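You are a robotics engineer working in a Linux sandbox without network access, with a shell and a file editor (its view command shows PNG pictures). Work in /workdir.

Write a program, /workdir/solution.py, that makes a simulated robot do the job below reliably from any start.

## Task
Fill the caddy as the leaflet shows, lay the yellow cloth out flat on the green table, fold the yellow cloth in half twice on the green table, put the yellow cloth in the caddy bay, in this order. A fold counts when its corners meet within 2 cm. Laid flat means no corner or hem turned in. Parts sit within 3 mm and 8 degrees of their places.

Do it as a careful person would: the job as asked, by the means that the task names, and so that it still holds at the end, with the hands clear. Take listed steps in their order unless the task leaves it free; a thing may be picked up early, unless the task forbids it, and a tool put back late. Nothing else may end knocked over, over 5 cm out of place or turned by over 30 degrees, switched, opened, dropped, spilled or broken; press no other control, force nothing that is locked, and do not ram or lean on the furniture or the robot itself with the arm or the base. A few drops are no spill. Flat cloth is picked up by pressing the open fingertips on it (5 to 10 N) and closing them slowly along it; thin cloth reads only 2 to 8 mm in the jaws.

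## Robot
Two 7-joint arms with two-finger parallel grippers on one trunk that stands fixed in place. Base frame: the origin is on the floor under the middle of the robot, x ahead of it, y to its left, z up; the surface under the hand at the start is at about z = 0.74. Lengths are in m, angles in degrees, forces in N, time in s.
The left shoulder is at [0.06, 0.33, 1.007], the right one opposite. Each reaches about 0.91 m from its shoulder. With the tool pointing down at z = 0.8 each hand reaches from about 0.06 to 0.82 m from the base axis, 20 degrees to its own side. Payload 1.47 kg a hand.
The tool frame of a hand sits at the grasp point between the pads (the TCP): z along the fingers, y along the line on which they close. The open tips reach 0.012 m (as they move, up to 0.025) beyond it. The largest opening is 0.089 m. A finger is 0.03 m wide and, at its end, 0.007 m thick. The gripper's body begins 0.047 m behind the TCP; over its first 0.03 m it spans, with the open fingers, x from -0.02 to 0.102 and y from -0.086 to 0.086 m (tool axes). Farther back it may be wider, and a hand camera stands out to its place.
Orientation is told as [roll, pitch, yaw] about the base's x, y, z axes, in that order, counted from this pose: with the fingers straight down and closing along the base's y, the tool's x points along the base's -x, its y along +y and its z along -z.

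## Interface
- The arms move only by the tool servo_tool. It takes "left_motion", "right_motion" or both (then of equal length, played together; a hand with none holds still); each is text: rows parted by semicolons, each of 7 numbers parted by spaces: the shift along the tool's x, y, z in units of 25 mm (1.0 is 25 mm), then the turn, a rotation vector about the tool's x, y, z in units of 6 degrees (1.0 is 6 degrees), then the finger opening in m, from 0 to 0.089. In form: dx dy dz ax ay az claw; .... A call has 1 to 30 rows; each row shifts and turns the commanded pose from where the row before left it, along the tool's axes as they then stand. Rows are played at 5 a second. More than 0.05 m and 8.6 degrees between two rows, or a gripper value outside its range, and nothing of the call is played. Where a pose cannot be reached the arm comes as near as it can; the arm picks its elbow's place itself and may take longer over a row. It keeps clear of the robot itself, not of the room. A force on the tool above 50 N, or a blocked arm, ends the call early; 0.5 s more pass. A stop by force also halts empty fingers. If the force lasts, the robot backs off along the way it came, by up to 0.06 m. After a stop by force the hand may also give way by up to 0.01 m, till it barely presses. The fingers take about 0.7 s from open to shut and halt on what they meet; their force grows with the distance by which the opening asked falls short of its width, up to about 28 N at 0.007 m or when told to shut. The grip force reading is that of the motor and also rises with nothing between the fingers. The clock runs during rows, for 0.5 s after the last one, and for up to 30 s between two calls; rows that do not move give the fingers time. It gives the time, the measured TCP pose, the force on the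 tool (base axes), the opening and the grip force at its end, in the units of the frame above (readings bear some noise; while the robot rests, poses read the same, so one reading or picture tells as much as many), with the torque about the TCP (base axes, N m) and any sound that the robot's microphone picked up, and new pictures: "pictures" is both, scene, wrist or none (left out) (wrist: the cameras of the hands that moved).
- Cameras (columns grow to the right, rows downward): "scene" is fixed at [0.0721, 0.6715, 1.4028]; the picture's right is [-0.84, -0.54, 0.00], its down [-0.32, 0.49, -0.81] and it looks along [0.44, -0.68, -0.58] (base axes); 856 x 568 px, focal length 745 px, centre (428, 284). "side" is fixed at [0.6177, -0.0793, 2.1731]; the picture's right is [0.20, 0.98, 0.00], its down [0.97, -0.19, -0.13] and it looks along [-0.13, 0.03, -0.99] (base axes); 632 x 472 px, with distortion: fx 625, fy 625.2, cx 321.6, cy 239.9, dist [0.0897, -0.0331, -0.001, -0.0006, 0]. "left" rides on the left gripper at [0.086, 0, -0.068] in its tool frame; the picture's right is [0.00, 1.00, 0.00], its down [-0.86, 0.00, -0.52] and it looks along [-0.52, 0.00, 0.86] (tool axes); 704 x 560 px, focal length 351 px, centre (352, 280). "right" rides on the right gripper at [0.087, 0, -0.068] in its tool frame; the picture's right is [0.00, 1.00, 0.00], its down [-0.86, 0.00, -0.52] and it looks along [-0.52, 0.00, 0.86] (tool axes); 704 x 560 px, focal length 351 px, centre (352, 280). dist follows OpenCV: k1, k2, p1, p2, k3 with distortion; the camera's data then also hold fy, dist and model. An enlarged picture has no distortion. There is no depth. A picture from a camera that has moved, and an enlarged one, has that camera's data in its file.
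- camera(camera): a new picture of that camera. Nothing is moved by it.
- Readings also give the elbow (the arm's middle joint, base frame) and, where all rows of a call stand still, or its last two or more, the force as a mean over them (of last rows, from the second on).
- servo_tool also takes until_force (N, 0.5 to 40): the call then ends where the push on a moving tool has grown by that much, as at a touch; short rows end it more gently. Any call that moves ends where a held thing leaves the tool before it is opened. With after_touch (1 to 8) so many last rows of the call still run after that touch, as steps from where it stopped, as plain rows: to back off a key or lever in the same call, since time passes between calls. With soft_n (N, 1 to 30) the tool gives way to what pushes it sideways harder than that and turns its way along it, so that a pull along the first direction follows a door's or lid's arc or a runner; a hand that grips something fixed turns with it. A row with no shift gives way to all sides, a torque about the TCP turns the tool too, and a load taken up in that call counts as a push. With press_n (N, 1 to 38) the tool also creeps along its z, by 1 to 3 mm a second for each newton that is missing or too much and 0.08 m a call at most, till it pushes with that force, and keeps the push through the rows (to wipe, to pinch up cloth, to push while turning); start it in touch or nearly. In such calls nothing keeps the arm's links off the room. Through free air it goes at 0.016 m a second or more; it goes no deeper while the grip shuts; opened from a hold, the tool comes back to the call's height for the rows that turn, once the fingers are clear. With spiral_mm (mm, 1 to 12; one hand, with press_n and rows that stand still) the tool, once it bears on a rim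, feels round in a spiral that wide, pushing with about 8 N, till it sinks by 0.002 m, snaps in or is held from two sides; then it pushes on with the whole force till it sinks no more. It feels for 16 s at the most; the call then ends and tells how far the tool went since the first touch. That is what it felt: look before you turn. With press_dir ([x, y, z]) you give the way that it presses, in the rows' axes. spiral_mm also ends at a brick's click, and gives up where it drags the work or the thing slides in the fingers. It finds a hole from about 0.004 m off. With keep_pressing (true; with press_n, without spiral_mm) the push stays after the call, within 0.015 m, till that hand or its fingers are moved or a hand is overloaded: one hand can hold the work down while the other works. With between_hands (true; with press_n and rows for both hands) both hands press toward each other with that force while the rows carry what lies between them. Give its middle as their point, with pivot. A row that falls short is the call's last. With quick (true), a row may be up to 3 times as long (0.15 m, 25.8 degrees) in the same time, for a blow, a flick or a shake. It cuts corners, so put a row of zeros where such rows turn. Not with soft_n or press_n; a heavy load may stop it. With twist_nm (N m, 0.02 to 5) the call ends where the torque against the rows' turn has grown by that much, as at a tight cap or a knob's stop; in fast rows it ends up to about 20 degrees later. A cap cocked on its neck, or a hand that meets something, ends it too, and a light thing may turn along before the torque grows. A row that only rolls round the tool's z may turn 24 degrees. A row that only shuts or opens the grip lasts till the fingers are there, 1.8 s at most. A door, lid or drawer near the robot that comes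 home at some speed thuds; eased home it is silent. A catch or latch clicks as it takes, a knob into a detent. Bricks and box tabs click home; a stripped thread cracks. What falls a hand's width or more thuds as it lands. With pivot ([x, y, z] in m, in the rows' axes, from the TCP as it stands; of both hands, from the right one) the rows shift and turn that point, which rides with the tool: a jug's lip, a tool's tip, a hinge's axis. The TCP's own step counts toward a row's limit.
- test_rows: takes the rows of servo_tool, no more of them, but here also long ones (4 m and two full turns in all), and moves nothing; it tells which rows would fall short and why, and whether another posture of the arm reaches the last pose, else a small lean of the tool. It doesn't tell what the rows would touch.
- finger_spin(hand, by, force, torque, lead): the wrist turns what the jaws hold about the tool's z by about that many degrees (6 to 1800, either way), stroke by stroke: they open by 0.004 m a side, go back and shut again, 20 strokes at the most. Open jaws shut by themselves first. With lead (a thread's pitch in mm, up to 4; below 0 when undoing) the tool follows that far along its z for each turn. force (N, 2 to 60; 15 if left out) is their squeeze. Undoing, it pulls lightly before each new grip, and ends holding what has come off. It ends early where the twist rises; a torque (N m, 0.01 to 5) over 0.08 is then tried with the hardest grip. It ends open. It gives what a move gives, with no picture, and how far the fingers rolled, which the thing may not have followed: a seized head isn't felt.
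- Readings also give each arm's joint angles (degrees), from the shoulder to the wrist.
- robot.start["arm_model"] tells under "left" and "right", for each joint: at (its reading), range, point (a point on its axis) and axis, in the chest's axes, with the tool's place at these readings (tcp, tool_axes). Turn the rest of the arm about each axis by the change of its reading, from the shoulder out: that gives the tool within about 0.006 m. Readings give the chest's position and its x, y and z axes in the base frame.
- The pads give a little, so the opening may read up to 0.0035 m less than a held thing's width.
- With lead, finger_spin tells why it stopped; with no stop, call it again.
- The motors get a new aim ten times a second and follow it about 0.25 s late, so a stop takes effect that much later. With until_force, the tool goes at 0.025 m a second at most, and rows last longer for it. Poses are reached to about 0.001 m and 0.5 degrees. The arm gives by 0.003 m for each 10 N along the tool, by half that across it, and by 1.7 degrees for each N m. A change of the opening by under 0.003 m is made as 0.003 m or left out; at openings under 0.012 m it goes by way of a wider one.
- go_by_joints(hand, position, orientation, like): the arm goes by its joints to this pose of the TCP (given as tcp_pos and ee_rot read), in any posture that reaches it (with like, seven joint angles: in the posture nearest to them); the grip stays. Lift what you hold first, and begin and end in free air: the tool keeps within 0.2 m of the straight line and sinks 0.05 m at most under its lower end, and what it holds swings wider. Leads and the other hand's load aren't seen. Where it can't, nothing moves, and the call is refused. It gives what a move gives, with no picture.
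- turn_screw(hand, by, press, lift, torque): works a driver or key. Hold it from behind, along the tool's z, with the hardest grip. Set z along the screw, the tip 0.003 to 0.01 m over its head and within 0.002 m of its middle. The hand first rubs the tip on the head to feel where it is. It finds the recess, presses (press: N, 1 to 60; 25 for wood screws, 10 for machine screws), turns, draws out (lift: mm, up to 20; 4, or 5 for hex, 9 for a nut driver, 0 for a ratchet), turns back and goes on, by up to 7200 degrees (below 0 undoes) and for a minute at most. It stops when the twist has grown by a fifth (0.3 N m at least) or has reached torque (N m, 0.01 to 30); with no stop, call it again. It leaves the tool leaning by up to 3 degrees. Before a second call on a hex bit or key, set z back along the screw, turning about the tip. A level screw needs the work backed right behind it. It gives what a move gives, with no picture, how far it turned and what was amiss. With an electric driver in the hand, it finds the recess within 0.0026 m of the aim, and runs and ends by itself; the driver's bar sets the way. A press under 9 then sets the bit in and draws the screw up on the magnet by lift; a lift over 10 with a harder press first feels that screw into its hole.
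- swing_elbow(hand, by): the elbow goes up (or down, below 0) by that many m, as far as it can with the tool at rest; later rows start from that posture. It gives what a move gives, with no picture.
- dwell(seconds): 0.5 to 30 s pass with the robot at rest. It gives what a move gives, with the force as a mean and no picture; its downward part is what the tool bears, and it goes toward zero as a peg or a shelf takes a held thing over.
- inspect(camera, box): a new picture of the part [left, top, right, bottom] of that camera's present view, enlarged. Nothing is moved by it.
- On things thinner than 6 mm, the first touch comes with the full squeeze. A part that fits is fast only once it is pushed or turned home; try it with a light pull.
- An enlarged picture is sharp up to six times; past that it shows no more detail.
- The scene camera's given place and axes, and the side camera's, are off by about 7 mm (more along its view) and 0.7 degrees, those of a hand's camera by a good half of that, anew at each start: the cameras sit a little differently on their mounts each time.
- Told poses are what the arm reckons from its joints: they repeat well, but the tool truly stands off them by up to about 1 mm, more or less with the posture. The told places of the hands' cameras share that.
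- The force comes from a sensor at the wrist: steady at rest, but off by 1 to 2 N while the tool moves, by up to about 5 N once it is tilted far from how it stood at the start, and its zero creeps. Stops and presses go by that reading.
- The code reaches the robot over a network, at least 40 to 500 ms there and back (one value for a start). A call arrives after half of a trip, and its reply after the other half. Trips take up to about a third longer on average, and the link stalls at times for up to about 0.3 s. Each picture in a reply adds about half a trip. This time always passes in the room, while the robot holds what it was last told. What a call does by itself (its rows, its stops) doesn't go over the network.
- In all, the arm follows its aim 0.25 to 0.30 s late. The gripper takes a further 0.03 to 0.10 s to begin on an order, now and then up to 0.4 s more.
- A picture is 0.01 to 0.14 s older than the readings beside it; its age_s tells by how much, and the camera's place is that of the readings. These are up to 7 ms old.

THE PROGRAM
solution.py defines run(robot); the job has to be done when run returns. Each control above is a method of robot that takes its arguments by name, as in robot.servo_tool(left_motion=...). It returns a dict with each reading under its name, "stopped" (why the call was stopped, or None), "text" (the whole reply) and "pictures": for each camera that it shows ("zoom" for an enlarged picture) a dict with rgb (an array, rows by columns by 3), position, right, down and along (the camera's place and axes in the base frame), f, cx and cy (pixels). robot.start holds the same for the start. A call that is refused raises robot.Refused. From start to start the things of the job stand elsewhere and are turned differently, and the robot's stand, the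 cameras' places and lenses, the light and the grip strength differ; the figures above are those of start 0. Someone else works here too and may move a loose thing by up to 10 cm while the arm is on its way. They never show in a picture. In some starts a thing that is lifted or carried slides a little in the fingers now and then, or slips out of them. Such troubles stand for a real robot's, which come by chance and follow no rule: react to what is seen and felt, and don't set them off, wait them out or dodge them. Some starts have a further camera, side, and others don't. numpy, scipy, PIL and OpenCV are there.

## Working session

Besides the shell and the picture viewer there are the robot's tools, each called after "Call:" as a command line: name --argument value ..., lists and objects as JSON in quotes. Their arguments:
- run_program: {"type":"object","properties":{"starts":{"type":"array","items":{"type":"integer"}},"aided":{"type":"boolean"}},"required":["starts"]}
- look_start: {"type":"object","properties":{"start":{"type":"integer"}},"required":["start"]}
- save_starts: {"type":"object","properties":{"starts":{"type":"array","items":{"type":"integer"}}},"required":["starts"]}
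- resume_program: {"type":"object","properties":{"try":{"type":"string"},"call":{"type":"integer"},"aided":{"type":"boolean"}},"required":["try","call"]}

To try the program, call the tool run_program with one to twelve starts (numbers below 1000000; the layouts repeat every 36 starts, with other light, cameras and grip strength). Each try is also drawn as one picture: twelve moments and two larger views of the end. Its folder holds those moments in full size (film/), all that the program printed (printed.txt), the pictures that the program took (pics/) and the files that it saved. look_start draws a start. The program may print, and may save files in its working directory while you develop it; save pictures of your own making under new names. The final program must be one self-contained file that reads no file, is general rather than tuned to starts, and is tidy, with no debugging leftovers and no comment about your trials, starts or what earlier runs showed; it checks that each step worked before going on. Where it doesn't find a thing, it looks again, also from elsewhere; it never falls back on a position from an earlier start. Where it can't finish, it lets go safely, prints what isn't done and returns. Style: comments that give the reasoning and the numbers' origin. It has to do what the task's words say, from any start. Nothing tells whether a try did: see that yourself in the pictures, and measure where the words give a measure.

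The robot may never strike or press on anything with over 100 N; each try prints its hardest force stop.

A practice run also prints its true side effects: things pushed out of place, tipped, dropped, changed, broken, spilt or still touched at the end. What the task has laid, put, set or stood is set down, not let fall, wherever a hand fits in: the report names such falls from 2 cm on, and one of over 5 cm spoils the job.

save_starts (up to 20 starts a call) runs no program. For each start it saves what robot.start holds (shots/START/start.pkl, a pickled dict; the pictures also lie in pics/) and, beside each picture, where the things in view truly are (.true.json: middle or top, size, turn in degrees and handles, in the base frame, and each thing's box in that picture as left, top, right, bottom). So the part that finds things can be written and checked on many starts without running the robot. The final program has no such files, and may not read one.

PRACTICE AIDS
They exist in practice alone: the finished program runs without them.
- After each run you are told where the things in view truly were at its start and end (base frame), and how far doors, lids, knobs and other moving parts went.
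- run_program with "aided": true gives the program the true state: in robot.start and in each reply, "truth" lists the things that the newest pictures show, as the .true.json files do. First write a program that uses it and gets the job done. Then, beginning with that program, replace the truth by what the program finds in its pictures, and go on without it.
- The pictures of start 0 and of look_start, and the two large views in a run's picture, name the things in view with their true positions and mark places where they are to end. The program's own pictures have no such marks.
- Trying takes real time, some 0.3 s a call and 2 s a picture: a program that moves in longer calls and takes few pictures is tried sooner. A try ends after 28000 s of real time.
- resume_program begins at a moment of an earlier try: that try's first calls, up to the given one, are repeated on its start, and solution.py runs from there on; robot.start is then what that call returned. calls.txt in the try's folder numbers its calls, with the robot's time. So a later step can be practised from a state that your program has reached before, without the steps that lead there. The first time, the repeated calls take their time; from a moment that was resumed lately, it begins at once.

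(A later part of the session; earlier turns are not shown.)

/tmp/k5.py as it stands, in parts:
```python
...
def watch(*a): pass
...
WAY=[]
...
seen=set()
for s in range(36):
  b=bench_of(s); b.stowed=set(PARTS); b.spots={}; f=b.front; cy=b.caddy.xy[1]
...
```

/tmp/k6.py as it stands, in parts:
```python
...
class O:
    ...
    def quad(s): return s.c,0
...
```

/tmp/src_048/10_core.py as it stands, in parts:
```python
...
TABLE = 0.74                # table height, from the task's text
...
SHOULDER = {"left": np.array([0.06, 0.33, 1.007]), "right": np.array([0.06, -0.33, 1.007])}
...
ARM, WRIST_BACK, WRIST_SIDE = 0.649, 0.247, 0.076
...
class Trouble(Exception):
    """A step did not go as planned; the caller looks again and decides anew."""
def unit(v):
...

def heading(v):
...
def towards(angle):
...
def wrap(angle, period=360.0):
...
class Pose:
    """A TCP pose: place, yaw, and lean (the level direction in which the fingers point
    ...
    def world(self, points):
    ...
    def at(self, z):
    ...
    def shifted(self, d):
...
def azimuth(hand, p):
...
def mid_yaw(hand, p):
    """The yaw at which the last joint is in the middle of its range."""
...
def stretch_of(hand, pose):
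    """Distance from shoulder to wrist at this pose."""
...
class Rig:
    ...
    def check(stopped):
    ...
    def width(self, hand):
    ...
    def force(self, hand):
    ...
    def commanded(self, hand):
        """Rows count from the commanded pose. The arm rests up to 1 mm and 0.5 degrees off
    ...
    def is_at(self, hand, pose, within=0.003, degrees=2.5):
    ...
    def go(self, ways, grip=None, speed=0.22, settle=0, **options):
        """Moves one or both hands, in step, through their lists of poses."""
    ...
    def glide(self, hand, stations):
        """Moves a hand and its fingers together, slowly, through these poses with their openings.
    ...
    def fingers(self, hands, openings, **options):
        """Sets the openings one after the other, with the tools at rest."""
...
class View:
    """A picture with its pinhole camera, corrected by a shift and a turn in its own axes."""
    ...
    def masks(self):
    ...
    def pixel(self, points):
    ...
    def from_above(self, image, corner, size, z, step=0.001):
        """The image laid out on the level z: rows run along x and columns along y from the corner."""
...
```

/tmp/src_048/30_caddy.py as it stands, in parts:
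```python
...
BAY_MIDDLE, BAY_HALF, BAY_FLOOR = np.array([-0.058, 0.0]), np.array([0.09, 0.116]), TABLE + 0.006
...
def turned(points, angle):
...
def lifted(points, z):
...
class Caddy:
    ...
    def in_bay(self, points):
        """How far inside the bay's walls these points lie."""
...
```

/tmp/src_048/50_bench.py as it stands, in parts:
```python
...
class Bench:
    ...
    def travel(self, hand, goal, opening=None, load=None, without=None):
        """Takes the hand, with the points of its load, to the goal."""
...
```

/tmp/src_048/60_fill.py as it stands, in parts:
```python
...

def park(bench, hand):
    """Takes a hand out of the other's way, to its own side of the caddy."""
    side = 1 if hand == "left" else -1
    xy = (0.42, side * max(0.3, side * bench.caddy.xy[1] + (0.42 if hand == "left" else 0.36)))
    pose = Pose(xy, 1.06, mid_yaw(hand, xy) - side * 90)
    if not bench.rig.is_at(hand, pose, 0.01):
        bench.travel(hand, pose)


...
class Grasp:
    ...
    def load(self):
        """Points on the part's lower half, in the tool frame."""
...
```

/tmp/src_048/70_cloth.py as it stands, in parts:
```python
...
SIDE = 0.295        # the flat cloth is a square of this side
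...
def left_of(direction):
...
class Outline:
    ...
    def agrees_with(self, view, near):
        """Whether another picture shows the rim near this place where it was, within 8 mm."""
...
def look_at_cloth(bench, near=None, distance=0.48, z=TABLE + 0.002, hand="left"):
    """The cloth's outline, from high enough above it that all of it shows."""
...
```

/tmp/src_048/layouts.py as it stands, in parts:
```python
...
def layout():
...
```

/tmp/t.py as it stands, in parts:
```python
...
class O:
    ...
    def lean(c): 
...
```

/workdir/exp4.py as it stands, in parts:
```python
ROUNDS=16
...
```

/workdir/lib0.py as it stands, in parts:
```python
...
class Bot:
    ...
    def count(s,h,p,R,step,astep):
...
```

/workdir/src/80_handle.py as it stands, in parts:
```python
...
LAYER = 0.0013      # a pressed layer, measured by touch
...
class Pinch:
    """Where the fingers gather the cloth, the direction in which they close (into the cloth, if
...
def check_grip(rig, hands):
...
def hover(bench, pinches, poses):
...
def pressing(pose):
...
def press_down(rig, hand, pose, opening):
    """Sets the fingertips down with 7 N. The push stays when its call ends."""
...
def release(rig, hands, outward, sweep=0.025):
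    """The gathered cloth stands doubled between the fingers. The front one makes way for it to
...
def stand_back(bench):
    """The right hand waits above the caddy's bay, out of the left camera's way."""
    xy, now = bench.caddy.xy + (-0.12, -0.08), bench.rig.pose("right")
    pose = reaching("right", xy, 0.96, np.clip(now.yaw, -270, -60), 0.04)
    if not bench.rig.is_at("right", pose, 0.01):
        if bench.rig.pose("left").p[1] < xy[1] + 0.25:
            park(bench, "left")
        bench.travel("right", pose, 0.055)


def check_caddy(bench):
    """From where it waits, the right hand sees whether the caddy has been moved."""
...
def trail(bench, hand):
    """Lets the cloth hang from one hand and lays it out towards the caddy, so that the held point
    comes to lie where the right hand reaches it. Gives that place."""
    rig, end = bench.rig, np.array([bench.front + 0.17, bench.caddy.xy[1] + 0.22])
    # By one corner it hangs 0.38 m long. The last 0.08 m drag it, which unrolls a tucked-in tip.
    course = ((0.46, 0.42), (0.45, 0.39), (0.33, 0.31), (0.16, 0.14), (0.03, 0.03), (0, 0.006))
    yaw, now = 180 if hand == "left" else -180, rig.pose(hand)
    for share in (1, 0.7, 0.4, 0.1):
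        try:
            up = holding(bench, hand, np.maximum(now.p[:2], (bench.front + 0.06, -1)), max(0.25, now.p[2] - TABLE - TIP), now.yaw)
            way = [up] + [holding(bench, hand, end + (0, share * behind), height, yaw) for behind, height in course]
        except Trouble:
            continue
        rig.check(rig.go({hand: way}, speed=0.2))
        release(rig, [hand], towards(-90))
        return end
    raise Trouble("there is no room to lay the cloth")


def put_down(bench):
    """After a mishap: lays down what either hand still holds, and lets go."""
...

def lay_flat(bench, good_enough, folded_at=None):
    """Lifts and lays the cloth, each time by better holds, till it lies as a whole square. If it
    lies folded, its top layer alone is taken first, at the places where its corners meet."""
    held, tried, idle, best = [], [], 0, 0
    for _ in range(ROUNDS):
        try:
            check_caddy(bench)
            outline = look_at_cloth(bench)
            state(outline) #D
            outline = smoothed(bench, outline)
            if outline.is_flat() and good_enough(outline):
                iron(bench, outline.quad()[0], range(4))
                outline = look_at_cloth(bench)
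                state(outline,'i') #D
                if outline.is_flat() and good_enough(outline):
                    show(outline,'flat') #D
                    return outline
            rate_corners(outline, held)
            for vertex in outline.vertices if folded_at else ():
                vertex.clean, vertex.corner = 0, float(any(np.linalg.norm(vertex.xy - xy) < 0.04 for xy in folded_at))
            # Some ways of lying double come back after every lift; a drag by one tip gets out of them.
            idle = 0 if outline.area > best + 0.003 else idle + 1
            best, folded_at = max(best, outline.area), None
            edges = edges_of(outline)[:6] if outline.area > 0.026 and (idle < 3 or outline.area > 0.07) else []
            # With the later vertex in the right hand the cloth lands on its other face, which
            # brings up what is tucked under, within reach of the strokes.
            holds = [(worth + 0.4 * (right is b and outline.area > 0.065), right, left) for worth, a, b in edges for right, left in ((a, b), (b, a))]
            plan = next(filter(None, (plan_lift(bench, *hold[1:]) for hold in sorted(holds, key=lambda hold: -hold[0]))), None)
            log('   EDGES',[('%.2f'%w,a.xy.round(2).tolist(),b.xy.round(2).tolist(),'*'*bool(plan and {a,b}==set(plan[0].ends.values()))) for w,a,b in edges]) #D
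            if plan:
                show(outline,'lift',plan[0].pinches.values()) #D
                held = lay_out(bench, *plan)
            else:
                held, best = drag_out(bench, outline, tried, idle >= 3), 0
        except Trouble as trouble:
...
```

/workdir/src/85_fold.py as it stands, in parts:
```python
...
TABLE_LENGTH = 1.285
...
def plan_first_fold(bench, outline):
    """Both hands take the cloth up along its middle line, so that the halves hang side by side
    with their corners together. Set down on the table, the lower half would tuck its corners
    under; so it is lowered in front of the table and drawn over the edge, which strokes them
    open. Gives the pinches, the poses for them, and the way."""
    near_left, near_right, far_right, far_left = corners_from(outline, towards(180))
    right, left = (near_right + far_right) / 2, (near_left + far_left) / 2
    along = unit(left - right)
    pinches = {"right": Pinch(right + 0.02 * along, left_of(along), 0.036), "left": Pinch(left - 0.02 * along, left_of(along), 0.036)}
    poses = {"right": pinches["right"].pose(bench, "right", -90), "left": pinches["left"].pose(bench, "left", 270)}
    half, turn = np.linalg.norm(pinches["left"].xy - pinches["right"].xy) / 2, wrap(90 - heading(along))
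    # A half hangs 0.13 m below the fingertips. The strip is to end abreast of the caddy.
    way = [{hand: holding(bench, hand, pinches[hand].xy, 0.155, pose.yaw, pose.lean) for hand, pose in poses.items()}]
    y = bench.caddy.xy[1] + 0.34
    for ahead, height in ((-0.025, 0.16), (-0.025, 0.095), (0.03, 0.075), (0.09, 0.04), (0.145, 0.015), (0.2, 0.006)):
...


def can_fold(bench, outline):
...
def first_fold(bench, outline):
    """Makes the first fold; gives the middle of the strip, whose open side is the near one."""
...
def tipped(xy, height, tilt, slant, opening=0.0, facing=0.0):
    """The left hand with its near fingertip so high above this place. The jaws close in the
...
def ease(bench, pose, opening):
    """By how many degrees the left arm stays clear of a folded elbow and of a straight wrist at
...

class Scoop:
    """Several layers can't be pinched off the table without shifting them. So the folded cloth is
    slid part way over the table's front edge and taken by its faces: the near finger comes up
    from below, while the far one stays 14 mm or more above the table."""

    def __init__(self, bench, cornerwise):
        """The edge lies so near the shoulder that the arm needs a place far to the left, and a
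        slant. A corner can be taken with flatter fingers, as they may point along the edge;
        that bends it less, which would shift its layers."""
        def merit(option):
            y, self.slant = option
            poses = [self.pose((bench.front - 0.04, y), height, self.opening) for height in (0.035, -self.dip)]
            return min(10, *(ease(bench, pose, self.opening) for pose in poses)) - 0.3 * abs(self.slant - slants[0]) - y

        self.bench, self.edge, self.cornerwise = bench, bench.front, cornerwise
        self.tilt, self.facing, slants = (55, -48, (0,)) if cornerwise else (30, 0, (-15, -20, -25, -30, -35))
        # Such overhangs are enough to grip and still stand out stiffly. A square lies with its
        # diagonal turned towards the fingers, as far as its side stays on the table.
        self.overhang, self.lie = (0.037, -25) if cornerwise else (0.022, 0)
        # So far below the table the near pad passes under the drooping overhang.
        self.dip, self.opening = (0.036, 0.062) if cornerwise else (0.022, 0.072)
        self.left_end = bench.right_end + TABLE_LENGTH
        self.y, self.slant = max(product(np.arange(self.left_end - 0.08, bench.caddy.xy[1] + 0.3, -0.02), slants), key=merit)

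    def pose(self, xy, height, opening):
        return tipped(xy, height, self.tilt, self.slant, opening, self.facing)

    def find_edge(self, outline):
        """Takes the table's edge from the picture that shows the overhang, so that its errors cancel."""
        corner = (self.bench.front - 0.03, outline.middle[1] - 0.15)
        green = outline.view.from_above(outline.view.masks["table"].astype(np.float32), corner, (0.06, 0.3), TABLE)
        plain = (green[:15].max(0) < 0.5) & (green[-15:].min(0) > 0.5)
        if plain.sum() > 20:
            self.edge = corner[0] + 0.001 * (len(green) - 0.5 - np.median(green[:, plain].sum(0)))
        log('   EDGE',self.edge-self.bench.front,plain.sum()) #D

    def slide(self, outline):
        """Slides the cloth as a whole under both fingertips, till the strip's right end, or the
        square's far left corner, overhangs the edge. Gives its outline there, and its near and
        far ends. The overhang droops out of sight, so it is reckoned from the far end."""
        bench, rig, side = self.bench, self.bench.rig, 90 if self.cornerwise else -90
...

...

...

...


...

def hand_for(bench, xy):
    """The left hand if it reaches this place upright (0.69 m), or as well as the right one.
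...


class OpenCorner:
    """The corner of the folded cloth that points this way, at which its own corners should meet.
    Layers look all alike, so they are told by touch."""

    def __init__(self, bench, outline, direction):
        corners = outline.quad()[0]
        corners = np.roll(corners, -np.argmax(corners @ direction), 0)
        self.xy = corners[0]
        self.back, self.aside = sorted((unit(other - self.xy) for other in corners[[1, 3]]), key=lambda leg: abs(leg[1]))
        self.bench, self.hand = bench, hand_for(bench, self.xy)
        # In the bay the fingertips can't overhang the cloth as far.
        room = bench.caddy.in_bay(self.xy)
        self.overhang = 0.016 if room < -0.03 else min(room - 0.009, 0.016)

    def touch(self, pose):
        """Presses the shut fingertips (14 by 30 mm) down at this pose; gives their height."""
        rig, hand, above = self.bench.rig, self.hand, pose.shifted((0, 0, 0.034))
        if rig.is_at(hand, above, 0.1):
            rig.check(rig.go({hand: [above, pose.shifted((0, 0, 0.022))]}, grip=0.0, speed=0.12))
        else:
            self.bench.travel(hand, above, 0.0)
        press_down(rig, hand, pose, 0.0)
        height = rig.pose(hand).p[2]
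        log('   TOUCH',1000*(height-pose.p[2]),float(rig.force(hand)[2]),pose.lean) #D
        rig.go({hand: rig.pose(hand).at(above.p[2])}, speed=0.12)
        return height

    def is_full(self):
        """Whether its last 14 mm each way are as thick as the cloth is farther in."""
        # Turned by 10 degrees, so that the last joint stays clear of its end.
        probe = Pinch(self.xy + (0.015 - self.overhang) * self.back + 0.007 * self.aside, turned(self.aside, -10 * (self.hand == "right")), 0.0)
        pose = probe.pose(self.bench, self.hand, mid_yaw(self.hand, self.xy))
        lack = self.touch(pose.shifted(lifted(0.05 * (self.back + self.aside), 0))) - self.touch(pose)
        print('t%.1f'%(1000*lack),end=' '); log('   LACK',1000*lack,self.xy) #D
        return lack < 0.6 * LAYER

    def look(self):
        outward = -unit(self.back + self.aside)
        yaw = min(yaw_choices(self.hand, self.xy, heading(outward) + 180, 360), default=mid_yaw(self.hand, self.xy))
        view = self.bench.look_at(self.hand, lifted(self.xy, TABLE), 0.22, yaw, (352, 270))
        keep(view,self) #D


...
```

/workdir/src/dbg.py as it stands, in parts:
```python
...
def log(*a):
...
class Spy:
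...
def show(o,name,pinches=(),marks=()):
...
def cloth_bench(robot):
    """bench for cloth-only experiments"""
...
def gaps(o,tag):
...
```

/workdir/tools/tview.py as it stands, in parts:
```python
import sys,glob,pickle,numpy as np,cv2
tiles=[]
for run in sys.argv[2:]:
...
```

View /workdir/v/a.jpg

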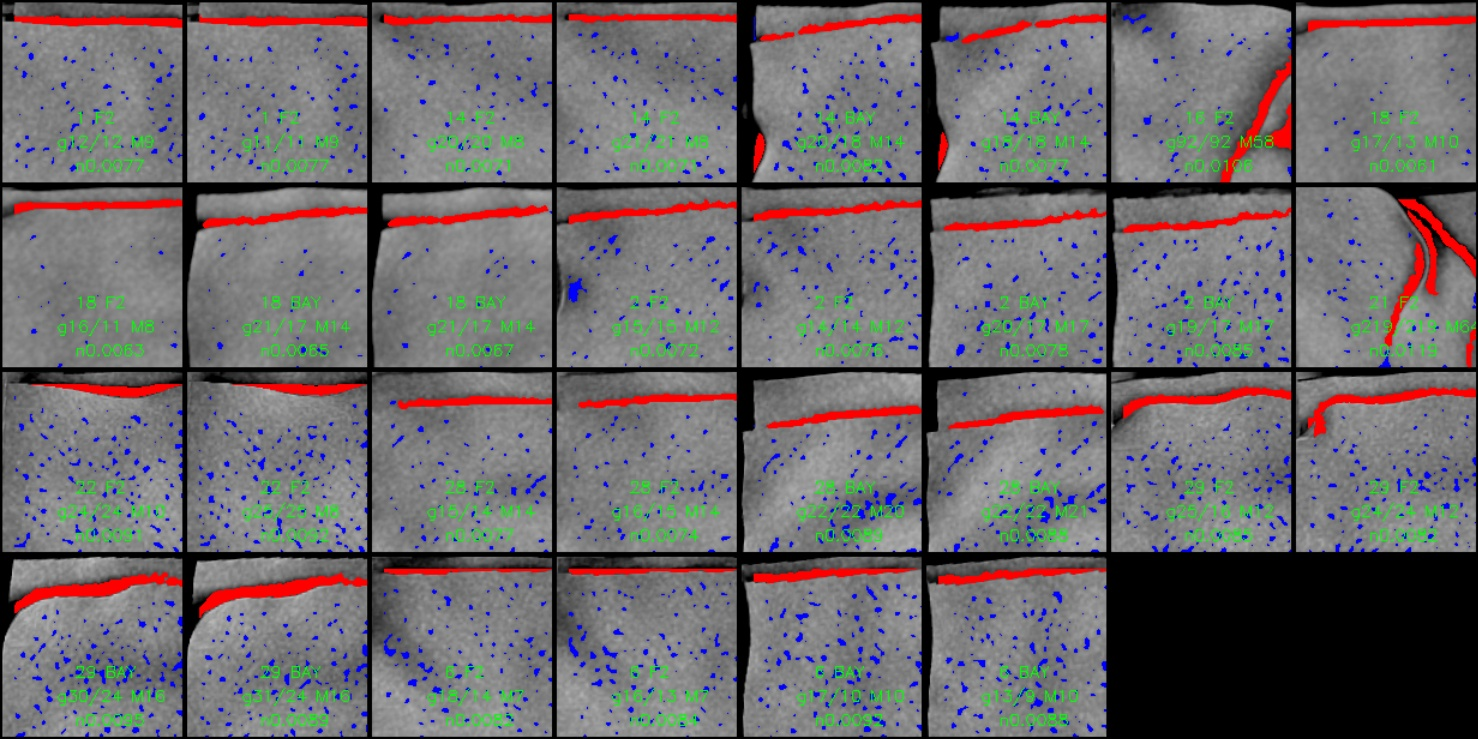

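```bash
cd /workdir; rm -rf /tmp/src_049; cp -r src /tmp/src_049; python3 - <<'EOF'
import re
def sub(path,a,b,n=1):
    s=open(path).read(); assert s.count(a)>=1,(path,a); open(path,'w').write(s.replace(a,b) if n==0 else s.replace(a,b,n))
F='src/85_fold.py'; H='src/80_handle.py'; C='src/10_core.py'; L='src/60_fill.py'
# ---- first fold: a slight skew
sub(F,'''    pinches = {"right": Pinch(right + 0.02 * along, left_of(along), 0.036), "left": Pinch(left - 0.02 * along, left_of(along), 0.036)}
''','''    # The layer that goes round the outside of the second fold falls 9 mm short. A line that is
    # 0.7 degrees askew shifts this layer by 3.5 mm, which shares that out between its two ends.
    inward = 0.02 * along - 0.0015 * left_of(along)
    pinches = {"right": Pinch(right + inward, left_of(along), 0.036), "left": Pinch(left - inward, left_of(along), 0.036)}
''')
s=open(F).read()
a=s.index('class Scoop:'); b=s.index('def hand_for(')
new='''class Scoop:
    """Several layers can't be pinched off the table without shifting them. So the folded cloth is
    slid part way over the table's front edge and taken by its faces: the near finger comes up
    from below, while the far one stays 14 mm or more above the table."""

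    def __init__(self, bench, outline, cornerwise):
        """It takes the strip by its right end, or the square by its far left corner. The edge
        lies so near the shoulder that the arm needs a place far to the left, and a slant. A
        corner can be taken with flatter fingers, as they may point along the edge; that bends
        it less, which would shift its layers."""
        def merit(option):
            y, self.slant = option
            poses = [self.pose((bench.front - 0.04, y), height, self.opening) for height in (0.035, -self.dip)]
            return min(10, *(ease(bench, pose, self.opening) for pose in poses)) - 0.3 * abs(self.slant - slants[0]) - y

        self.bench, self.outline, self.edge, self.cornerwise = bench, outline, bench.front, cornerwise
        self.side, self.layers = (90, 4) if cornerwise else (-90, 2)
        self.length = np.linalg.norm(((-1, 0, 1, 0) if cornerwise else (-0.5, -0.5, 0.5, 0.5)) @ corners_from(outline, towards(self.side)))
        self.tilt, self.facing, slants = (55, -48, (0,)) if cornerwise else (30, 0, (-15, -20, -25, -30, -35))
        # Such overhangs are enough to grip and still stand out stiffly. A square lies with its
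        # diagonal turned towards the fingers, as far as its side stays on the table.
        self.overhang, self.lie = (0.037, -25) if cornerwise else (0.0195, 0)
        # So far below the table the near pad passes under the drooping overhang.
        self.dip, self.opening = (0.036, 0.062) if cornerwise else (0.027, 0.083)
        self.left_end = bench.right_end + TABLE_LENGTH
        self.y, self.slant = max(product(np.arange(self.left_end - 0.08, bench.caddy.xy[1] + 0.3, -0.02), slants), key=merit)

    def pose(self, xy, height, opening):
        return tipped(xy, height, self.tilt, self.slant, opening, self.facing)

    def look(self, middle):
        """The table's edge is taken from the picture that shows the cloth, so that its errors cancel."""
        self.outline = look_at_cloth(self.bench, middle, 0.23 + 0.65 * self.length, TABLE + 0.003)
        show(self.outline,'over') #D
        view, corner = self.outline.view, (self.bench.front - 0.03, self.outline.middle[1] - 0.15)
        green = view.from_above(view.masks["table"].astype(np.float32), corner, (0.06, 0.3), TABLE)
        plain = (green[:15].max(0) < 0.5) & (green[-15:].min(0) > 0.5)
        if plain.sum() > 20:
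            self.edge = corner[0] + 0.001 * (len(green) - 0.5 - np.median(green[:, plain].sum(0)))
        log('   EDGE',self.edge-self.bench.front,plain.sum()) #D

    def slide(self):
        """Slides the cloth as a whole under both fingertips till it overhangs the edge; gives its
        near and far ends there. The overhang droops out of sight, so it is reckoned from the far end."""
        bench, rig = self.bench, self.bench.rig
        park(bench, "right")
        for _ in range(6):
            a, b, c, d = corners_from(self.outline, towards(self.side))
            far, inward = (c, unit(unit(c - b) + unit(c - d))) if self.cornerwise else ((c + d) / 2, unit(c + d - a - b))
            middle, turn = far - self.length / 2 * inward, wrap(self.lie - heading(inward))
            goal = (self.edge - self.overhang, self.y) + self.length / 2 * towards(self.lie)
            log('   SLIDE',middle-goal,turn,self.length,self.y) #D
            if abs(turn) < 4 and np.all(np.abs(middle - goal) < (0.005 if self.cornerwise else 0.003, 0.015)):
                return far - self.length * inward, far
            pinch = Pinch(middle, inward, 0.08)
            pose = pinch.pose(bench, "left", 210 - turn / 2)
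            hover(bench, {"left": pinch}, {"left": pose})
            if not self.outline.agrees_with(rig.look("left"), (a + d) / 2):
                self.look(middle)
                continue
            rig.check(rig.go({"left": pose.shifted((0, 0, 0.02))}))
            press_down(rig, "left", pose, pinch.opening)
            # It is turned where all of it stays on the table.
            radius = np.linalg.norm(c - middle) + 0.005
            stops = [(self.edge + radius, min(goal[1], self.left_end - radius))] * int(abs(turn) > 20) + [goal]
            way = [Pose(xy, rig.pose("left").p[2], pose.yaw + turn) for xy in stops]
            rig.check(rig.go({"left": way}, speed=0.06, settle=1, **{**pressing(pose), "press_n": 5}))
            rig.go({"left": rig.pose("left").shifted((0, 0, 0.05))})
            self.side += turn
            self.look(goal)
        raise Trouble("the cloth did not slide to the edge")

    def course(self, near):
        """Places, heights and openings for the near fingertip: down clear of the overhang, on
        under it, and up, so that the pad carries the cloth round the edge while the jaws narrow."""
        if self.cornerwise:
            under = np.array([self.edge - 0.016, near[1] - 0.016])
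            clear, rise = under - 0.04 * towards(self.facing), ((0, -0.012, 0.034), (0, -0.002, 0.014))
        else:
            # The strip's open side is the limper one, so the hand takes it 10 mm nearer to that.
            under = np.array([self.edge - 0.011, near[1] + 0.01])
            clear, rise = under - (0.024, 0), ((0.004, 0, 0.057), (0.008, 0.005, 0.047), (0.008, 0.006, 0.014))
        return ([(clear, 0.035, self.opening), (clear, -self.dip, self.opening), (under, -self.dip, self.opening)]
                + [(under + (on, 0), height, opening) for on, height, opening in rise])

    def take(self):
        """Gives the place of the grip, and the near and far ends that the cloth had before it."""
        bench, rig = self.bench, self.bench.rig
        for _ in range(3):
            near, far = self.slide()
            if self.cornerwise:
                check_caddy(bench)
                park(bench, "right")
            course = self.course(near)
            stations = [(self.pose(*station), station[2]) for station in course]
            bench.travel("left", *stations[0])
            watch(bench,'before','left') #D
            for part in (stations[1:2], stations[2:3], stations[3:]):
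                rig.check(rig.glide("left", part))
                if not rig.is_at("left", part[-1][0], 0.004):
                    raise Trouble("the hand fell short")
            rig.fingers(["left"], [0.0])
            print('w%.1f'%(1000*rig.width('left')),end=' '); watch(bench,'shut','left') #D
            # A layer reads 1.1 to 1.3 mm in the jaws; one that stands crosswise in them, 6 mm more.
            surplus = rig.width("left") - 0.0011 * self.layers
            if -0.0005 < surplus < 0.003:
                return course[-1][0], near, far
            rig.fingers(["left"], [0.014] * 2)
            rig.check(rig.glide("left", stations[-2::-1]))
            self.overhang -= 0.0035 * np.sign(surplus)
            self.look((near + far) / 2)
        raise Trouble("the cloth's layers were not all caught")

    def holding(self, xy, height, tilt, slant, facing=0.0):
        """The pose nearest to this tilt and slant at which the arm is at ease."""
        for more, aside in sorted(product(range(-50, 61, 5), (0, 5, -5, 10, -10, -15, -25)), key=lambda change: abs(change[0]) + 2 * abs(change[1])):
            pose = tipped(xy, height, tilt + more, slant + aside, 0.0, facing)
            if stretch_of("left", pose) < ARM - 0.012 and ease(self.bench, pose, 0.03) > 0:
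                return pose
        raise Trouble("a place for the cloth is out of reach")

    def carry(self, way):
        rig = self.bench.rig
        rig.check(rig.go({"left": way}, speed=0.1, settle=1))
        check_grip(rig, ["left"])


def second_fold(bench, outline):
    """Two hands don't fit side by side on the strip, but it is stiff enough to be turned over by
    one end. Gives the middle of the square, whose open corner is the far left one."""
    scoop = Scoop(bench, outline, False)
    first, near, far = scoop.take()
    # The held end is to fall 8 mm beyond the other, as it draws back by so much on its way into the bay.
    last = far + (near[0] - scoop.edge + (0.003 if VAR else 0.008), 0.01)
    # The arch stays inside the half circle that the free 0.13 m of cloth allow.
    arch = ((0.04, 0.032, 28), (0.15, 0.071, 22), (0.5, 0.099, 3)) + (((0.8, 0.07, -13), (0.95, 0.04, -15), (1, 0.028, -15)) if VAR else ((0.8, 0.066, -13), (0.97, 0.02, -15), (1, 0.012, -15)))
    scoop.carry([scoop.holding(first + t * (last - first), height, tilt, scoop.slant) for t, height, tilt in arch])
    watch(bench,'laid','left') #D
    release(bench.rig, ["left"], towards(0))
    return far - (SIDE / 4, 0)


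def into_bay(bench, outline):
    """Takes the square by its open corner, so that its own corners stay together, and draws it
    into the bay with that corner leading: the near wall strokes flat what trails behind.
    Gives its middle; the open corner is the far right one."""
    rig, scoop = bench.rig, Scoop(bench, outline, True)
    under = scoop.take()[0]
    # In a bay that is far away it goes to the left end.
    aside = np.clip(np.linalg.norm(bench.caddy.xy - SHOULDER["left"][:2]) - 0.74, 0, 0.03)
    middle, ahead = bench.caddy.world(BAY_MIDDLE + (0.008, 0.005 + aside)), bench.caddy.angle - 45
    skew = scoop.lie - scoop.facing

    def holding_it(xy, height, tilt, diagonal, hung):
        """The grip is askew to the diagonal. As far as the cloth hangs, a slant makes up for
        that, since a side corner that stands out flops over."""
        return scoop.holding(xy, height, tilt, -hung * skew, diagonal - (1 - hung) * skew)

    # It hangs 0.18 m below the fingertips, and the held corner falls 0.04 m beyond them.
    free, outside = under + 0.13 * towards(scoop.lie), middle - 0.18 * towards(ahead)
    way = [holding_it(under + t * (free - under), height, tilt, scoop.lie, hung)
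           for t, height, tilt, hung in ((0.1, 0.04, 35, 0.3), (0.4, 0.11, 15, 0.7), (1, 0.2, 5, 1))]
    way += [holding_it(free + t * (outside - free), 0.215, 0, scoop.lie + t * (ahead - 180 - scoop.lie), 1) for t in (0.25, 0.5, 0.75)]
    way += [holding_it(middle + on * towards(ahead), height, tilt, ahead - 180, hung) for on, height, tilt, hung in
            ((-0.18, 0.2, 0, 1), (-0.11, 0.188, 0, 1), (-0.05, 0.15, 5, 0.8), (0, 0.1, 10, 0.5), (0.03, 0.058, 15, 0.25),
             (0.048, 0.032, 15, 0.1), (0.058, 0.018, 15, 0))]
    for part in (way[:3], way[3:7], way[7:-1]):
        scoop.carry(part)
        watch(bench,'way','left') #D
    rig.go({"left": way[-1]}, speed=0.025, until_force=4)
    rig.fingers(["left"], [0.016] * 3)
    for on, up in ((0.008, 0.003), (0, 0.05)):
        rig.go({"left": rig.commanded("left").shifted(lifted(on * towards(ahead - skew), up))}, grip=0.034, speed=0.05, settle=1)
    return middle


'''
open(F,'w').write(s[:a]+new+s[b:])
EOF
python3 - <<'EOF'
s=open('/tmp/k5.py').read()
a=s.index('Scoop.slide='); b=s.index('seen=set()')
s=s[:a]+'''VAR=0
import types
def fake_init(old):
    def f(s,b,o,c):
        global corners_from
        corners_from=lambda o,d:np.array([(0,0),(0,.148),(.295,.148),(.295,0)]) if not c else np.array([(0,0),(0,.148),(.148,.148),(.148,0)])
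        old(s,b,o,c)
    return f
Scoop.__init__=fake_init(Scoop.__init__)
INFO=[]
def tk(s):
    near=np.array([s.edge-s.overhang,s.y]); co=s.course(near)
    INFO.append('y%.2f s%d e%d'%(s.y-s.bench.caddy.xy[1],s.slant,min(ease(s.bench,s.pose(*c),c[2]) for c in co[:3])))
    return co[-1][0],near,near+(0.297,0)
Scoop.take=tk
Scoop.carry=lambda s,w,*a:WAY.extend(w)
'''+s[b:]
s=s.replace("'%.1fs'%t)","'%.1fs'%t,INFO[-2:])").replace("  try:\n    WAY.clear(); t","  b.caddy.xy=b.caddy.xy+eval(sys.argv[1])\n  try:\n    WAY.clear(); t")
open('/tmp/k5.py','w').write('import sys\n'+s)
EOF
cd /workdir; tools/build.sh exp4.py; python3 /tmp/k5.py "(0.0,0.0)" | cut -c1-150
```

```text
0 0.27 -0.06 14 5 [-4. 15.] apart -0.01 0.5s ['y0.64 s-15 e13', 'y0.56 s0 e13']
1 0.22 0.09 14 3 [-4. 15.] apart 0.02 0.5s ['y0.50 s-15 e13', 'y0.42 s0 e13']
2 0.32 -0.01 16 8 [-4. 15.] apart -0.04 0.5s ['y0.58 s-15 e15', 'y0.50 s0 e14']
3 0.32 0.04 14 6 [-4. 15.] apart 0.01 0.5s ['y0.52 s-15 e13', 'y0.44 s0 e13']
5 0.37 -0.06 16 9 [-2. 10.] apart -0.02 0.5s ['y0.60 s-15 e13', 'y0.52 s0 e13']
6 0.32 -0.06 14 6 [-4. 15.] apart -inf 0.5s ['y0.62 s-15 e13', 'y0.54 s0 e13']
8 0.32 -0.11 16 8 [-2. 10.] apart 0.19 0.5s ['y0.68 s-15 e15', 'y0.60 s0 e14']
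16 0.22 -0.01 14 3 [-4. 15.] apart -0.04 0.5s ['y0.60 s-15 e13', 'y0.52 s0 e13']
18 0.37 -0.11 15 11 [0. 6.] apart 0.24 0.5s ['y0.64 s-15 e12', 'y0.58 s0 e14']
20 0.32 -0.16 15 6 [0. 6.] apart -inf 0.5s ['y0.70 s-20 e14', 'y0.64 s0 e13']
21 0.27 -0.16 15 5 [-2. 10.] apart -0.05 0.5s ['y0.70 s-25 e14', 'y0.66 s0 e13']
22 0.42 -0.31 17 9 [ 17. -31.] apart 0.10 0.5s ['y0.70 s-35 e11', 'y0.70 s0 e-3']
25 0.37 -0.16 16 9 [ 4. -4.] apart -inf 0.5s ['y0.70 s-15 e13', 'y0.62 s0 e13']
28 0.27 -0.01 16 3 [-4. 15.] apart 0.03 0.4s ['y0.60 s-15 e15', 'y0.50 s0 e12']
29 0.32 -0.21 15 8 [ 4. -4.] apart -inf 0.5s ['y0.70 s-30 e13', 'y0.70 s0 e14']
31 0.42 -0.06 19 14 [0. 6.] apart 0.29 0.4s ['y0.60 s-15 e13', 'y0.50 s0 e5']
32 0.42 -0.01 20 15 [-2. 10.] apart 0.03 0.5s ['y0.56 s-15 e14', 'y0.46 s0 e7']
34 0.37 -0.01 15 11 [-4. 15.] apart -0.00 0.5s ['y0.54 s-15 e12', 'y0.48 s0 e14']
```

```bash
cd /workdir; sed -i 's/^for s in range(36):/for s in (eval(sys.argv[2]) if len(sys.argv)>2 else range(36)):/' /tmp/k5.py; for o in "(0.005,-0.005)" "(0.015,-0.015)" "(0.03,-0.02)" "(0.05,-0.05)"; do echo $o; python3 /tmp/k5.py "$o" "(22,29,25,18)" | cut -c1-100; done; python3 - <<'EOF'
import json,glob
for s in range(36):
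    f=glob.glob('/workdir/shots/%d/pics/*side.true.json'%s)+glob.glob('/workdir/shots/%d/pics/*scene.true.json'%s)
    t=[x for g in f for x in (lambda j:j if isinstance(j,list) else j.get('things',[]))(json.load(open(g))) if x['name']=='wooden caddy']
    print(s,t[0]['centre'][:2] if t else None,end='; ')
EOF
tail -3 runs/013_start*/calls.txt | grep -v "^$" | cut -c1-60 | awk 'NR%4==0' | head -12
```

```text
(0.005,-0.005)
22 0.42000000000000004 -0.31 a place for the cloth is out of reach
29 0.32 -0.21 15 8 [ 4. -4.] apart -inf 0.5s ['y0.70 s-30 e13', 'y0.70 s0 e14']
25 0.37 -0.16 16 9 [ 4. -4.] apart -inf 0.5s ['y0.70 s-15 e13', 'y0.62 s0 e13']
18 0.37 -0.11 15 11 [2. 1.] apart 0.24 0.5s ['y0.64 s-15 e12', 'y0.58 s0 e14']
(0.015,-0.015)
22 0.42000000000000004 -0.31 a place for the cloth is out of reach
29 0.32 -0.21 15 8 [ 6. -8.] apart -inf 0.5s ['y0.71 s-30 e13', 'y0.71 s0 e14']
25 0.37 -0.16 16 9 [ 6. -8.] apart -inf 0.5s ['y0.71 s-15 e13', 'y0.63 s0 e13']
18 0.37 -0.11 15 11 [2. 1.] apart 0.24 0.5s ['y0.65 s-15 e12', 'y0.59 s0 e14']
(0.03,-0.02)
22 0.42000000000000004 -0.31 a place for the cloth is out of reach
29 0.32 -0.21 15 8 [ 6. -8.] apart -inf 0.5s ['y0.72 s-30 e13', 'y0.72 s0 e14']
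25 0.37 -0.16 16 9 [ 6. -8.] apart -inf 0.5s ['y0.72 s-15 e13', 'y0.64 s0 e13']
18 0.37 -0.11 15 11 [ 4. -4.] apart 0.24 0.5s ['y0.66 s-15 e12', 'y0.60 s0 e14']
(0.05,-0.05)
22 0.42000000000000004 -0.31 a place for the cloth is out of reach
29 0.32 -0.21 15 8 [  8. -13.] apart -inf 0.5s ['y0.75 s-30 e13', 'y0.75 s0 e14']
25 0.37 -0.16 16 9 [  8. -13.] apart -inf 0.5s ['y0.75 s-15 e13', 'y0.67 s0 e13']
18 0.37 -0.11 15 11 [ 6. -8.] apart 0.24 0.5s ['y0.69 s-15 e12', 'y0.63 s0 e14']
0 [0.48, -0.06]; 1 [0.43, 0.09]; 2 [0.53, -0.01]; 3 [0.53, 0.04]; 4 [0.48, -0.06]; 5 [0.58, -0.06]; 6 [0.53, -0.06]; 7 [0.58, -0.06]; 8 [0.53, -0.11]; 9 [0.58, -0.06]; 10 [0.53, -0.11]; 11 [0.53, -0.01]; 12 [0.53, -0.11]; 13 [0.53, -0.01]; 14 [0.53, -0.01]; 15 [0.53, -0.01]; 16 [0.43, -0.01]; 17 [0.48, -0.06]; 18 [0.58, -0.11]; 19 [0.53, -0.06]; 20 [0.53, -0.16]; 21 [0.48, -0.16]; 22 [0.63, -0.31]; 23 [0.53, 0.04]; 24 [0.53, 0.04]; 25 [0.58, -0.16]; 26 [0.53, -0.01]; 27 [0.48, -0.06]; 28 [0.48, -0.01]; 29 [0.53, -0.21]; 30 [0.48, -0.06]; 31 [0.63, -0.06]; 32 [0.63, -0.01]; 33 [0.53, -0.01]; 34 [0.58, -0.01]; 35 [0.43, -0.01]; tail: option used in invalid context -- 3
```

```bash
cd /workdir; cat >> /tmp/k5.py <<'EOF'
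if len(sys.argv)>3:
  old=Scoop.holding
  def h(s,xy,height,tilt,slant,facing=0.0):
    try: p=old(s,xy,height,tilt,slant,facing); print('  ok',np.round(xy,3),height,tilt,round(slant),round(facing),'lean',p.lean.round(),'yaw%.0f'%p.yaw); return p
    except Trouble:
      best=min((stretch_of('left',tipped(xy,height,tilt+m,slant+a,0,facing)),m,a) for m in range(-50,61,5) for a in (-25,-10,0,10))
      print('  FAIL',np.round(xy,3),height,tilt,round(slant),round(facing),best,ease(s.bench,tipped(xy,height,tilt+best[1],slant+best[2],0,facing),0.03)); return tipped(xy,height,tilt,slant,0,facing)
  Scoop.holding=h; into_bay(b,None)
EOF
python3 /tmp/k5.py "(0.005,-0.005)" "(22,)" v | cut -c1-150; for d in runs/013_start*; do tail -n1 $d/calls.txt | cut -c1-30; done | tr '\n' ' '
```

```text
22 0.42000000000000004 -0.31 a place for the cloth is out of reach
  ok [0.416 0.369] 0.04 35 -7 -41 lean [ 21. -28.] yaw227
  ok [0.451 0.352] 0.11 15 -16 -32 lean [  4. -22.] yaw236
  ok [0.522 0.319] 0.2 5 -23 -25 lean [ -5. -23.] yaw244
  ok [0.506 0.201] 0.215 0 -23 -75 lean [-22.  -6.] yaw195
  ok [0.49  0.083] 0.215 0 -23 -125 lean [-19.  13.] yaw145
  ok [ 0.474 -0.035] 0.215 0 -23 -175 lean [-2. 23.] yaw95
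  ok [ 0.458 -0.153] 0.2 0 -23 -225 lean [16. 16.] yaw45
  ok [ 0.507 -0.202] 0.188 0 -23 -225 lean [23. 10.] yaw47
  ok [ 0.55  -0.245] 0.15 5 -18 -230 lean [24.  1.] yaw43
  ok [ 0.585 -0.28 ] 0.1 10 -12 -236 lean [ 24. -14.] yaw36
  ok [ 0.606 -0.301] 0.058 15 -6 -242 lean [ 19. -24.] yaw29
  ok [ 0.619 -0.314] 0.032 15 -2 -246 lean [ 21. -29.] yaw27
  FAIL [ 0.626 -0.321] 0.018 15 0 -248 (np.float64(0.6397439196550614), -50, -25) -90
161 213.4 s camera 166 258.8 s camera 159 258.2 s camera 186 271.4 s camera 159 220.4 s camera 160 225.3 s camera 161 213.3 s camera 243 325.9 s camera 180 269.4 s camera 162 248.3 s camera 174 232.2 s camera 263 514.6 s camera 
```

```bash
cd /workdir; python3 - <<'EOF'
def sub(path,a,b,n=1):
    s=open(path).read(); assert s.count(a)>=1,(path,a); open(path,'w').write(s.replace(a,b) if n==0 else s.replace(a,b,n))
F='src/85_fold.py'; H='src/80_handle.py'; C='src/10_core.py'; L='src/60_fill.py'
sub(F,'''        """The pose nearest to this tilt and slant at which the arm is at ease."""
        for more, aside in sorted(product(range(-50, 61, 5), (0, 5, -5, 10, -10, -15, -25)), key=lambda change: abs(change[0]) + 2 * abs(change[1])):
            pose = tipped(xy, height, tilt + more, slant + aside, 0.0, facing)
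''','''        """The pose nearest to this tilt and slant at which the arm is at ease; at the very end of
        its reach, up to 0.03 m short of the place."""
        changes = sorted(product(range(-50, 46, 5), (0, 5, -5, 10, -10, -15)), key=lambda change: abs(change[0]) + 2 * abs(change[1]))
        for short, (more, aside) in product(np.arange(0, 0.031, 0.005), changes):
            pose = tipped(xy - short * towards(azimuth("left", xy)), height, tilt + more, slant + aside, 0.0, facing)
''')
s=open(F).read()
a=s.index('class OpenCorner:')
s=s[:a]+'''class OpenCorner:
    """The corner of the folded square that points this way, at which the cloth's own corners should meet."""

    def __init__(self, bench, outline, direction):
        corners = outline.quad()[0]
        corners = np.roll(corners, -np.argmax(corners @ direction), 0)
        self.bench, self.outline, self.xy = bench, outline, corners[0]
        self.back, self.aside = sorted((unit(other - self.xy) for other in corners[[1, 3]]), key=lambda leg: abs(leg[1]))

    def upper_shortfall(self):
        """How far inside the corner's sides the upper layers end. Their hems show as lines that are
        3 percent darker than the cloth round them, and longer than any speck of grain (12 mm)."""
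        back, aside = np.mgrid[0:0.075:0.0005, 0:0.075:0.0005]
        places = lifted(self.xy + back[..., None] * self.back + aside[..., None] * self.aside, self.outline.z)
        view = self.outline.view
        light = np.log1p(map_coordinates(view.rgb[..., :2].sum(2, float), view.pixel(places).T[::-1], order=1).T)
        depth = np.minimum(back, aside)
        dark = (cv2.GaussianBlur(light, (0, 0), 5) - cv2.GaussianBlur(light, (0, 0), 1.4) > 0.03) & (depth > 0.005)
        _, labels, boxes, _ = cv2.connectedComponentsWithStats(dark.astype(np.uint8))
        hems = dark & (boxes[labels, 2:4].max(2) > 24)
        return np.percentile(depth[hems], 95) if hems.any() else 0.0

    def touch(self, hand, pose):
        """Presses the shut fingertips (14 by 30 mm) down at this pose; gives their height."""
        rig, above = self.bench.rig, pose.shifted((0, 0, 0.034))
        if rig.is_at(hand, above, 0.1):
            rig.check(rig.go({hand: [above, pose.shifted((0, 0, 0.022))]}, grip=0.0, speed=0.12))
        else:
            self.bench.travel(hand, above, 0.0)
        press_down(rig, hand, pose, 0.0)
        height = rig.pose(hand).p[2]
        log('   TOUCH',1000*(height-pose.p[2]),float(rig.force(hand)[2]),pose.lean) #D
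        rig.go({hand: rig.pose(hand).at(above.p[2])}, speed=0.12)
        return height

    def lacking_layers(self):
        """Lower layers that end short are hidden. They are missed by touch: the corner's last
        14 mm each way are then thinner than the cloth is farther in."""
        hand, room = hand_for(self.bench, self.xy), self.bench.caddy.in_bay(self.xy)
        overhang = 0.016 if room < -0.03 else min(room - 0.009, 0.016)      # less in the bay
        # Turned by 10 degrees, so that the last joint stays clear of its end.
        probe = Pinch(self.xy + (0.015 - overhang) * self.back + 0.007 * self.aside, turned(self.aside, -10 * (hand == "right")), 0.0)
        pose = probe.pose(self.bench, hand, mid_yaw(hand, self.xy))
        return (self.touch(hand, pose.shifted(lifted(0.05 * (self.back + self.aside), 0))) - self.touch(hand, pose)) / LAYER

    def meets(self):
        """With a stack that is up to 10 mm high, 16 mm along the table keep the corners within 2 cm."""
        short,lack=self.upper_shortfall(),self.lacking_layers(); print('M%.0f t%.1f'%(1000*short,1.3*lack),end=' '); log('   LACK',1.3*lack,short); return short<0.016 and lack<0.45 #D
        return self.upper_shortfall() < 0.016 and self.lacking_layers() < 0.45


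def look_at_fold(bench, near, length):
    """The outline of the folded cloth, which must be a rectangle of this length and half the
    cloth's width. Layers that lie 20 mm apart would make it 10 mm wider."""
    floor = BAY_FLOOR if bench.caddy.in_bay(near) > 0 else TABLE
    outline = look_at_cloth(bench, near, 0.24 + 0.55 * length, floor + 0.005, hand_for(bench, near - (0.05, 0)))
    corners = corners_from(outline, towards(0))
    excess = np.linalg.norm(corners - np.roll(corners, -1, 0), axis=1) - (length, SIDE / 2, length, SIDE / 2)
    gaps(outline,'F1' if length>0.2 else 'F2' if floor==TABLE else 'BAY'); show(outline,'fold' if floor==TABLE else 'bay') #D
    outline.neat = outline.whole and outline.quad()[1] < 0.014 and np.abs(excess).max() < 0.012
    return outline
'''
open(F,'w').write(s)
# ---- mishaps
sub(L,'''def park(bench, hand):
    """Takes a hand out of the other's way, to its own side of the caddy."""
    side = 1 if hand == "left" else -1
    xy = (0.42, side * max(0.3, side * bench.caddy.xy[1] + (0.42 if hand == "left" else 0.36)))
''','''def park(bench, hand, farther=0.0):
    """Takes a hand out of the other's way, to its own side of the caddy."""
    side = 1 if hand == "left" else -1
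    xy = (0.42, side * (max(0.3, side * bench.caddy.xy[1] + (0.42 if hand == "left" else 0.36)) + farther))
''')
sub(H,'''    comes to lie where the right hand reaches it. Gives that place."""
    rig, end = bench.rig, np.array([bench.front + 0.17, bench.caddy.xy[1] + 0.22])
''','''    comes to lie where the right hand reaches it. Gives that place. The right hand itself has no
    room for that, and lowers it nearly straight."""
    aside, shares = (0.22, (1, 0.7, 0.4, 0.1)) if hand == "left" else (0.25, (0.1,))
    rig, end = bench.rig, np.array([bench.front + 0.17, bench.caddy.xy[1] + aside])
''')
sub(H,"    for share in (1, 0.7, 0.4, 0.1):\n","    for share in shares:\n")
sub(H,'''    yaw, now = 180 if hand == "left" else -180, rig.pose(hand)
''','''    yaw, now = 180 if hand == "left" else -90, rig.pose(hand)
''')
sub(H,'''                park(bench, "left")
            trail(bench, hands[0])
''','''                park(bench, "left", 0.2)
            trail(bench, hands[0])
''')
sub(H,'''            best, folded_at = max(best, outline.area), None
''','''            best, folded_at = max(best, outline.area), None
            # A kinked corner that only ever trails behind stays so; it opens when it is held.
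            for vertex in outline.vertices if idle % 3 == 2 and outline.area > 0.92 * SIDE ** 2 else ():
                vertex.corner = 1.5 - vertex.clean
''')
s=open(H).read()
sub(H,'''def lay_flat(bench, good_enough, folded_at=None):''','''def lay_flat(bench, good_enough, folded_at, deadline):''')
sub(H,'''    for _ in range(ROUNDS):
        try:
''','''    while bench.rig.now["clock"] < deadline:
        try:
''')
EOF
cat > src/88_job.py <<'EOF'


# ---------------------------------------------------------------- the job

# Seconds on the robot's clock. Once round, the whole job takes about 1000 of them.
LAST_ROUND, GIVE_UP = 2100, 2900


def fold_and_stow(bench):
    """Lays the cloth flat, folds it twice and puts it in the bay. A fold that turns out badly is
    shaken out and made anew while there is time. Gives what is amiss at the end."""
    rig, folded_at = bench.rig, None

    def insist(good, flaw):
        if not good:
            flaws.append(flaw)
            if rig.now["clock"] < LAST_ROUND:
                raise Trouble(flaw)

    while True:
        flaws = []
        try:
            outline, folded_at = lay_flat(bench, lambda flat: can_fold(bench, flat), folded_at, GIVE_UP), None
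            outline = look_at_fold(bench, first_fold(bench, outline), SIDE)
            insist(outline.neat, "the corners of the first fold do not meet")
            outline = look_at_fold(bench, second_fold(bench, outline), SIDE / 2)
            corner = OpenCorner(bench, outline, (1, 1))
            folded_at = [corner.xy]
            insist(outline.neat and corner.meets(), "the corners of the second fold do not meet")
            folded_at = None
            outline = look_at_fold(bench, into_bay(bench, outline), SIDE / 2)
            corner = OpenCorner(bench, outline, (1, -1))
            folded_at = [corner.xy]
            insist(bench.caddy.in_bay(outline.points).min() > -0.008, "the cloth is not wholly in the bay")
            insist(outline.neat and corner.meets(), "the cloth's corners have come apart in the bay")
            return flaws
        except Trouble as trouble:
            log('TROUBLE',str(trouble)); print('!!',str(trouble)[-30:],end=' ') #D
            put_down(bench)
            if rig.now["clock"] > GIVE_UP:
                return ["the cloth is not folded and in the bay: %s" % trouble]
EOF
cat > exp6.py <<'EOF'

def run(robot):
    global SPY,VAR
    SPY=robot=Spy(robot); SPY.limit=760; VAR=layout()%2
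    try:
        bench=cloth_bench(robot); print('V%d'%VAR,end=' ')
        print(fold_and_stow(bench),'DONE %.0f'%SPY.clock)
        look_at_fold(bench,bench.caddy.world(BAY_MIDDLE),SIDE/2)
    except TimeoutError: print('time')
EOF
tools/build.sh exp6.py; python3 tools/names.py; python3 /tmp/k5.py "(0.012,-0.012)" "(22,)"; sed -n 60,68p src/30_caddy.py; python3 - <<'EOF'
import sys; sys.argv=['x']
exec(open('/workdir/tools/fake.py').read())
import pickle,glob,types
for f in sorted(glob.glob('/workdir/runs/049_start2*/t*_[FB][2A]*.pkl')):
    k=pickle.load(open(f,'rb')); v=View.__new__(View); v.rgb,v.origin,v.axes,v.lens=k['rgb'],k['origin'],k['axes'],k['lens']
    o=types.SimpleNamespace(view=v,z=k['z'],quad=lambda:(k['quad'],0))
    print(f[-22:],'%.1f'%(1000*OpenCorner(None,o,(1,1) if k['tag']=='F2' else (1,-1)).upper_shortfall()),end='; ')
EOF
```

```text
undefined []
22 0.42 -0.31 17 9 [ 26. -26.] apart 0.10 0.5s ['y0.71 s-35 e11', 'y0.71 s0 e-3']
    def in_bay(self, points):
        """How far inside the bay's walls these points lie."""
        return (BAY_HALF - np.abs(self.local(points) - BAY_MIDDLE)).min(-1)


def find_caddy(view, empty=True):
    """The best match of the caddy in a picture: its score and the caddy. While it is empty, the
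    block with its holes tells it best, and later its whole outline."""
    step, corner, size = 0.002, np.array([0.1, -0.7]), (0.85, 1.3)
/049_start2/t14_F2.pkl 12.5; /049_start2/t17_F2.pkl 11.5; 049_start2/t25_BAY.pkl 17.0; 049_start2/t28_BAY.pkl 17.0; 049_start21/t14_F2.pkl 43.5; 049_start22/t14_F2.pkl 9.5; 049_start22/t17_F2.pkl 9.0; 049_start28/t20_F2.pkl 13.5; 049_start28/t23_F2.pkl 13.5; 49_start28/t30_BAY.pkl 20.5; 49_start28/t33_BAY.pkl 21.0; 049_start29/t22_F2.pkl 12.5; 049_start29/t25_F2.pkl 12.5; 49_start29/t32_BAY.pkl 16.0; 49_start29/t35_BAY.pkl 16.0; 
```

```bash
cd /workdir; python3 - <<'EOF'
def sub(path,a,b,n=1):
    s=open(path).read(); assert s.count(a)>=1,(path,a); open(path,'w').write(s.replace(a,b) if n==0 else s.replace(a,b,n))
H='src/80_handle.py'; J='src/88_job.py'
sub(H,'''    while bench.rig.now["clock"] < deadline:
        try:
''','''    for _ in range(40):
        if bench.rig.now["clock"] > deadline:
            break
        try:
''')
sub(H,"outline.vertices if folded_at else ():","() if folded_at is None else outline.vertices:")
sub(J,"    while True:\n","    for _ in range(12):\n")
sub(J,'''folded_at, GIVE_UP), None
            outline = look_at_fold(bench, first_fold(bench, outline), SIDE)
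''','''folded_at, GIVE_UP), []
            outline = look_at_fold(bench, first_fold(bench, outline), SIDE)
            folded_at = corners_from(outline, towards(180))[:2]
''')
sub(J,'''            folded_at = None
            outline = look_at_fold(bench, into''','''            outline = look_at_fold(bench, into''')
sub(J,'''            put_down(bench)
            if rig.now["clock"] > GIVE_UP:
                return ["the cloth is not folded and in the bay: %s" % trouble]
''','''            put_down(bench)
            flaws = ["the cloth is not folded and in the bay: %s" % trouble]
    return flaws
''')
EOF
tools/build.sh exp6.py; python3 tools/names.py
```

```text
undefined []
```

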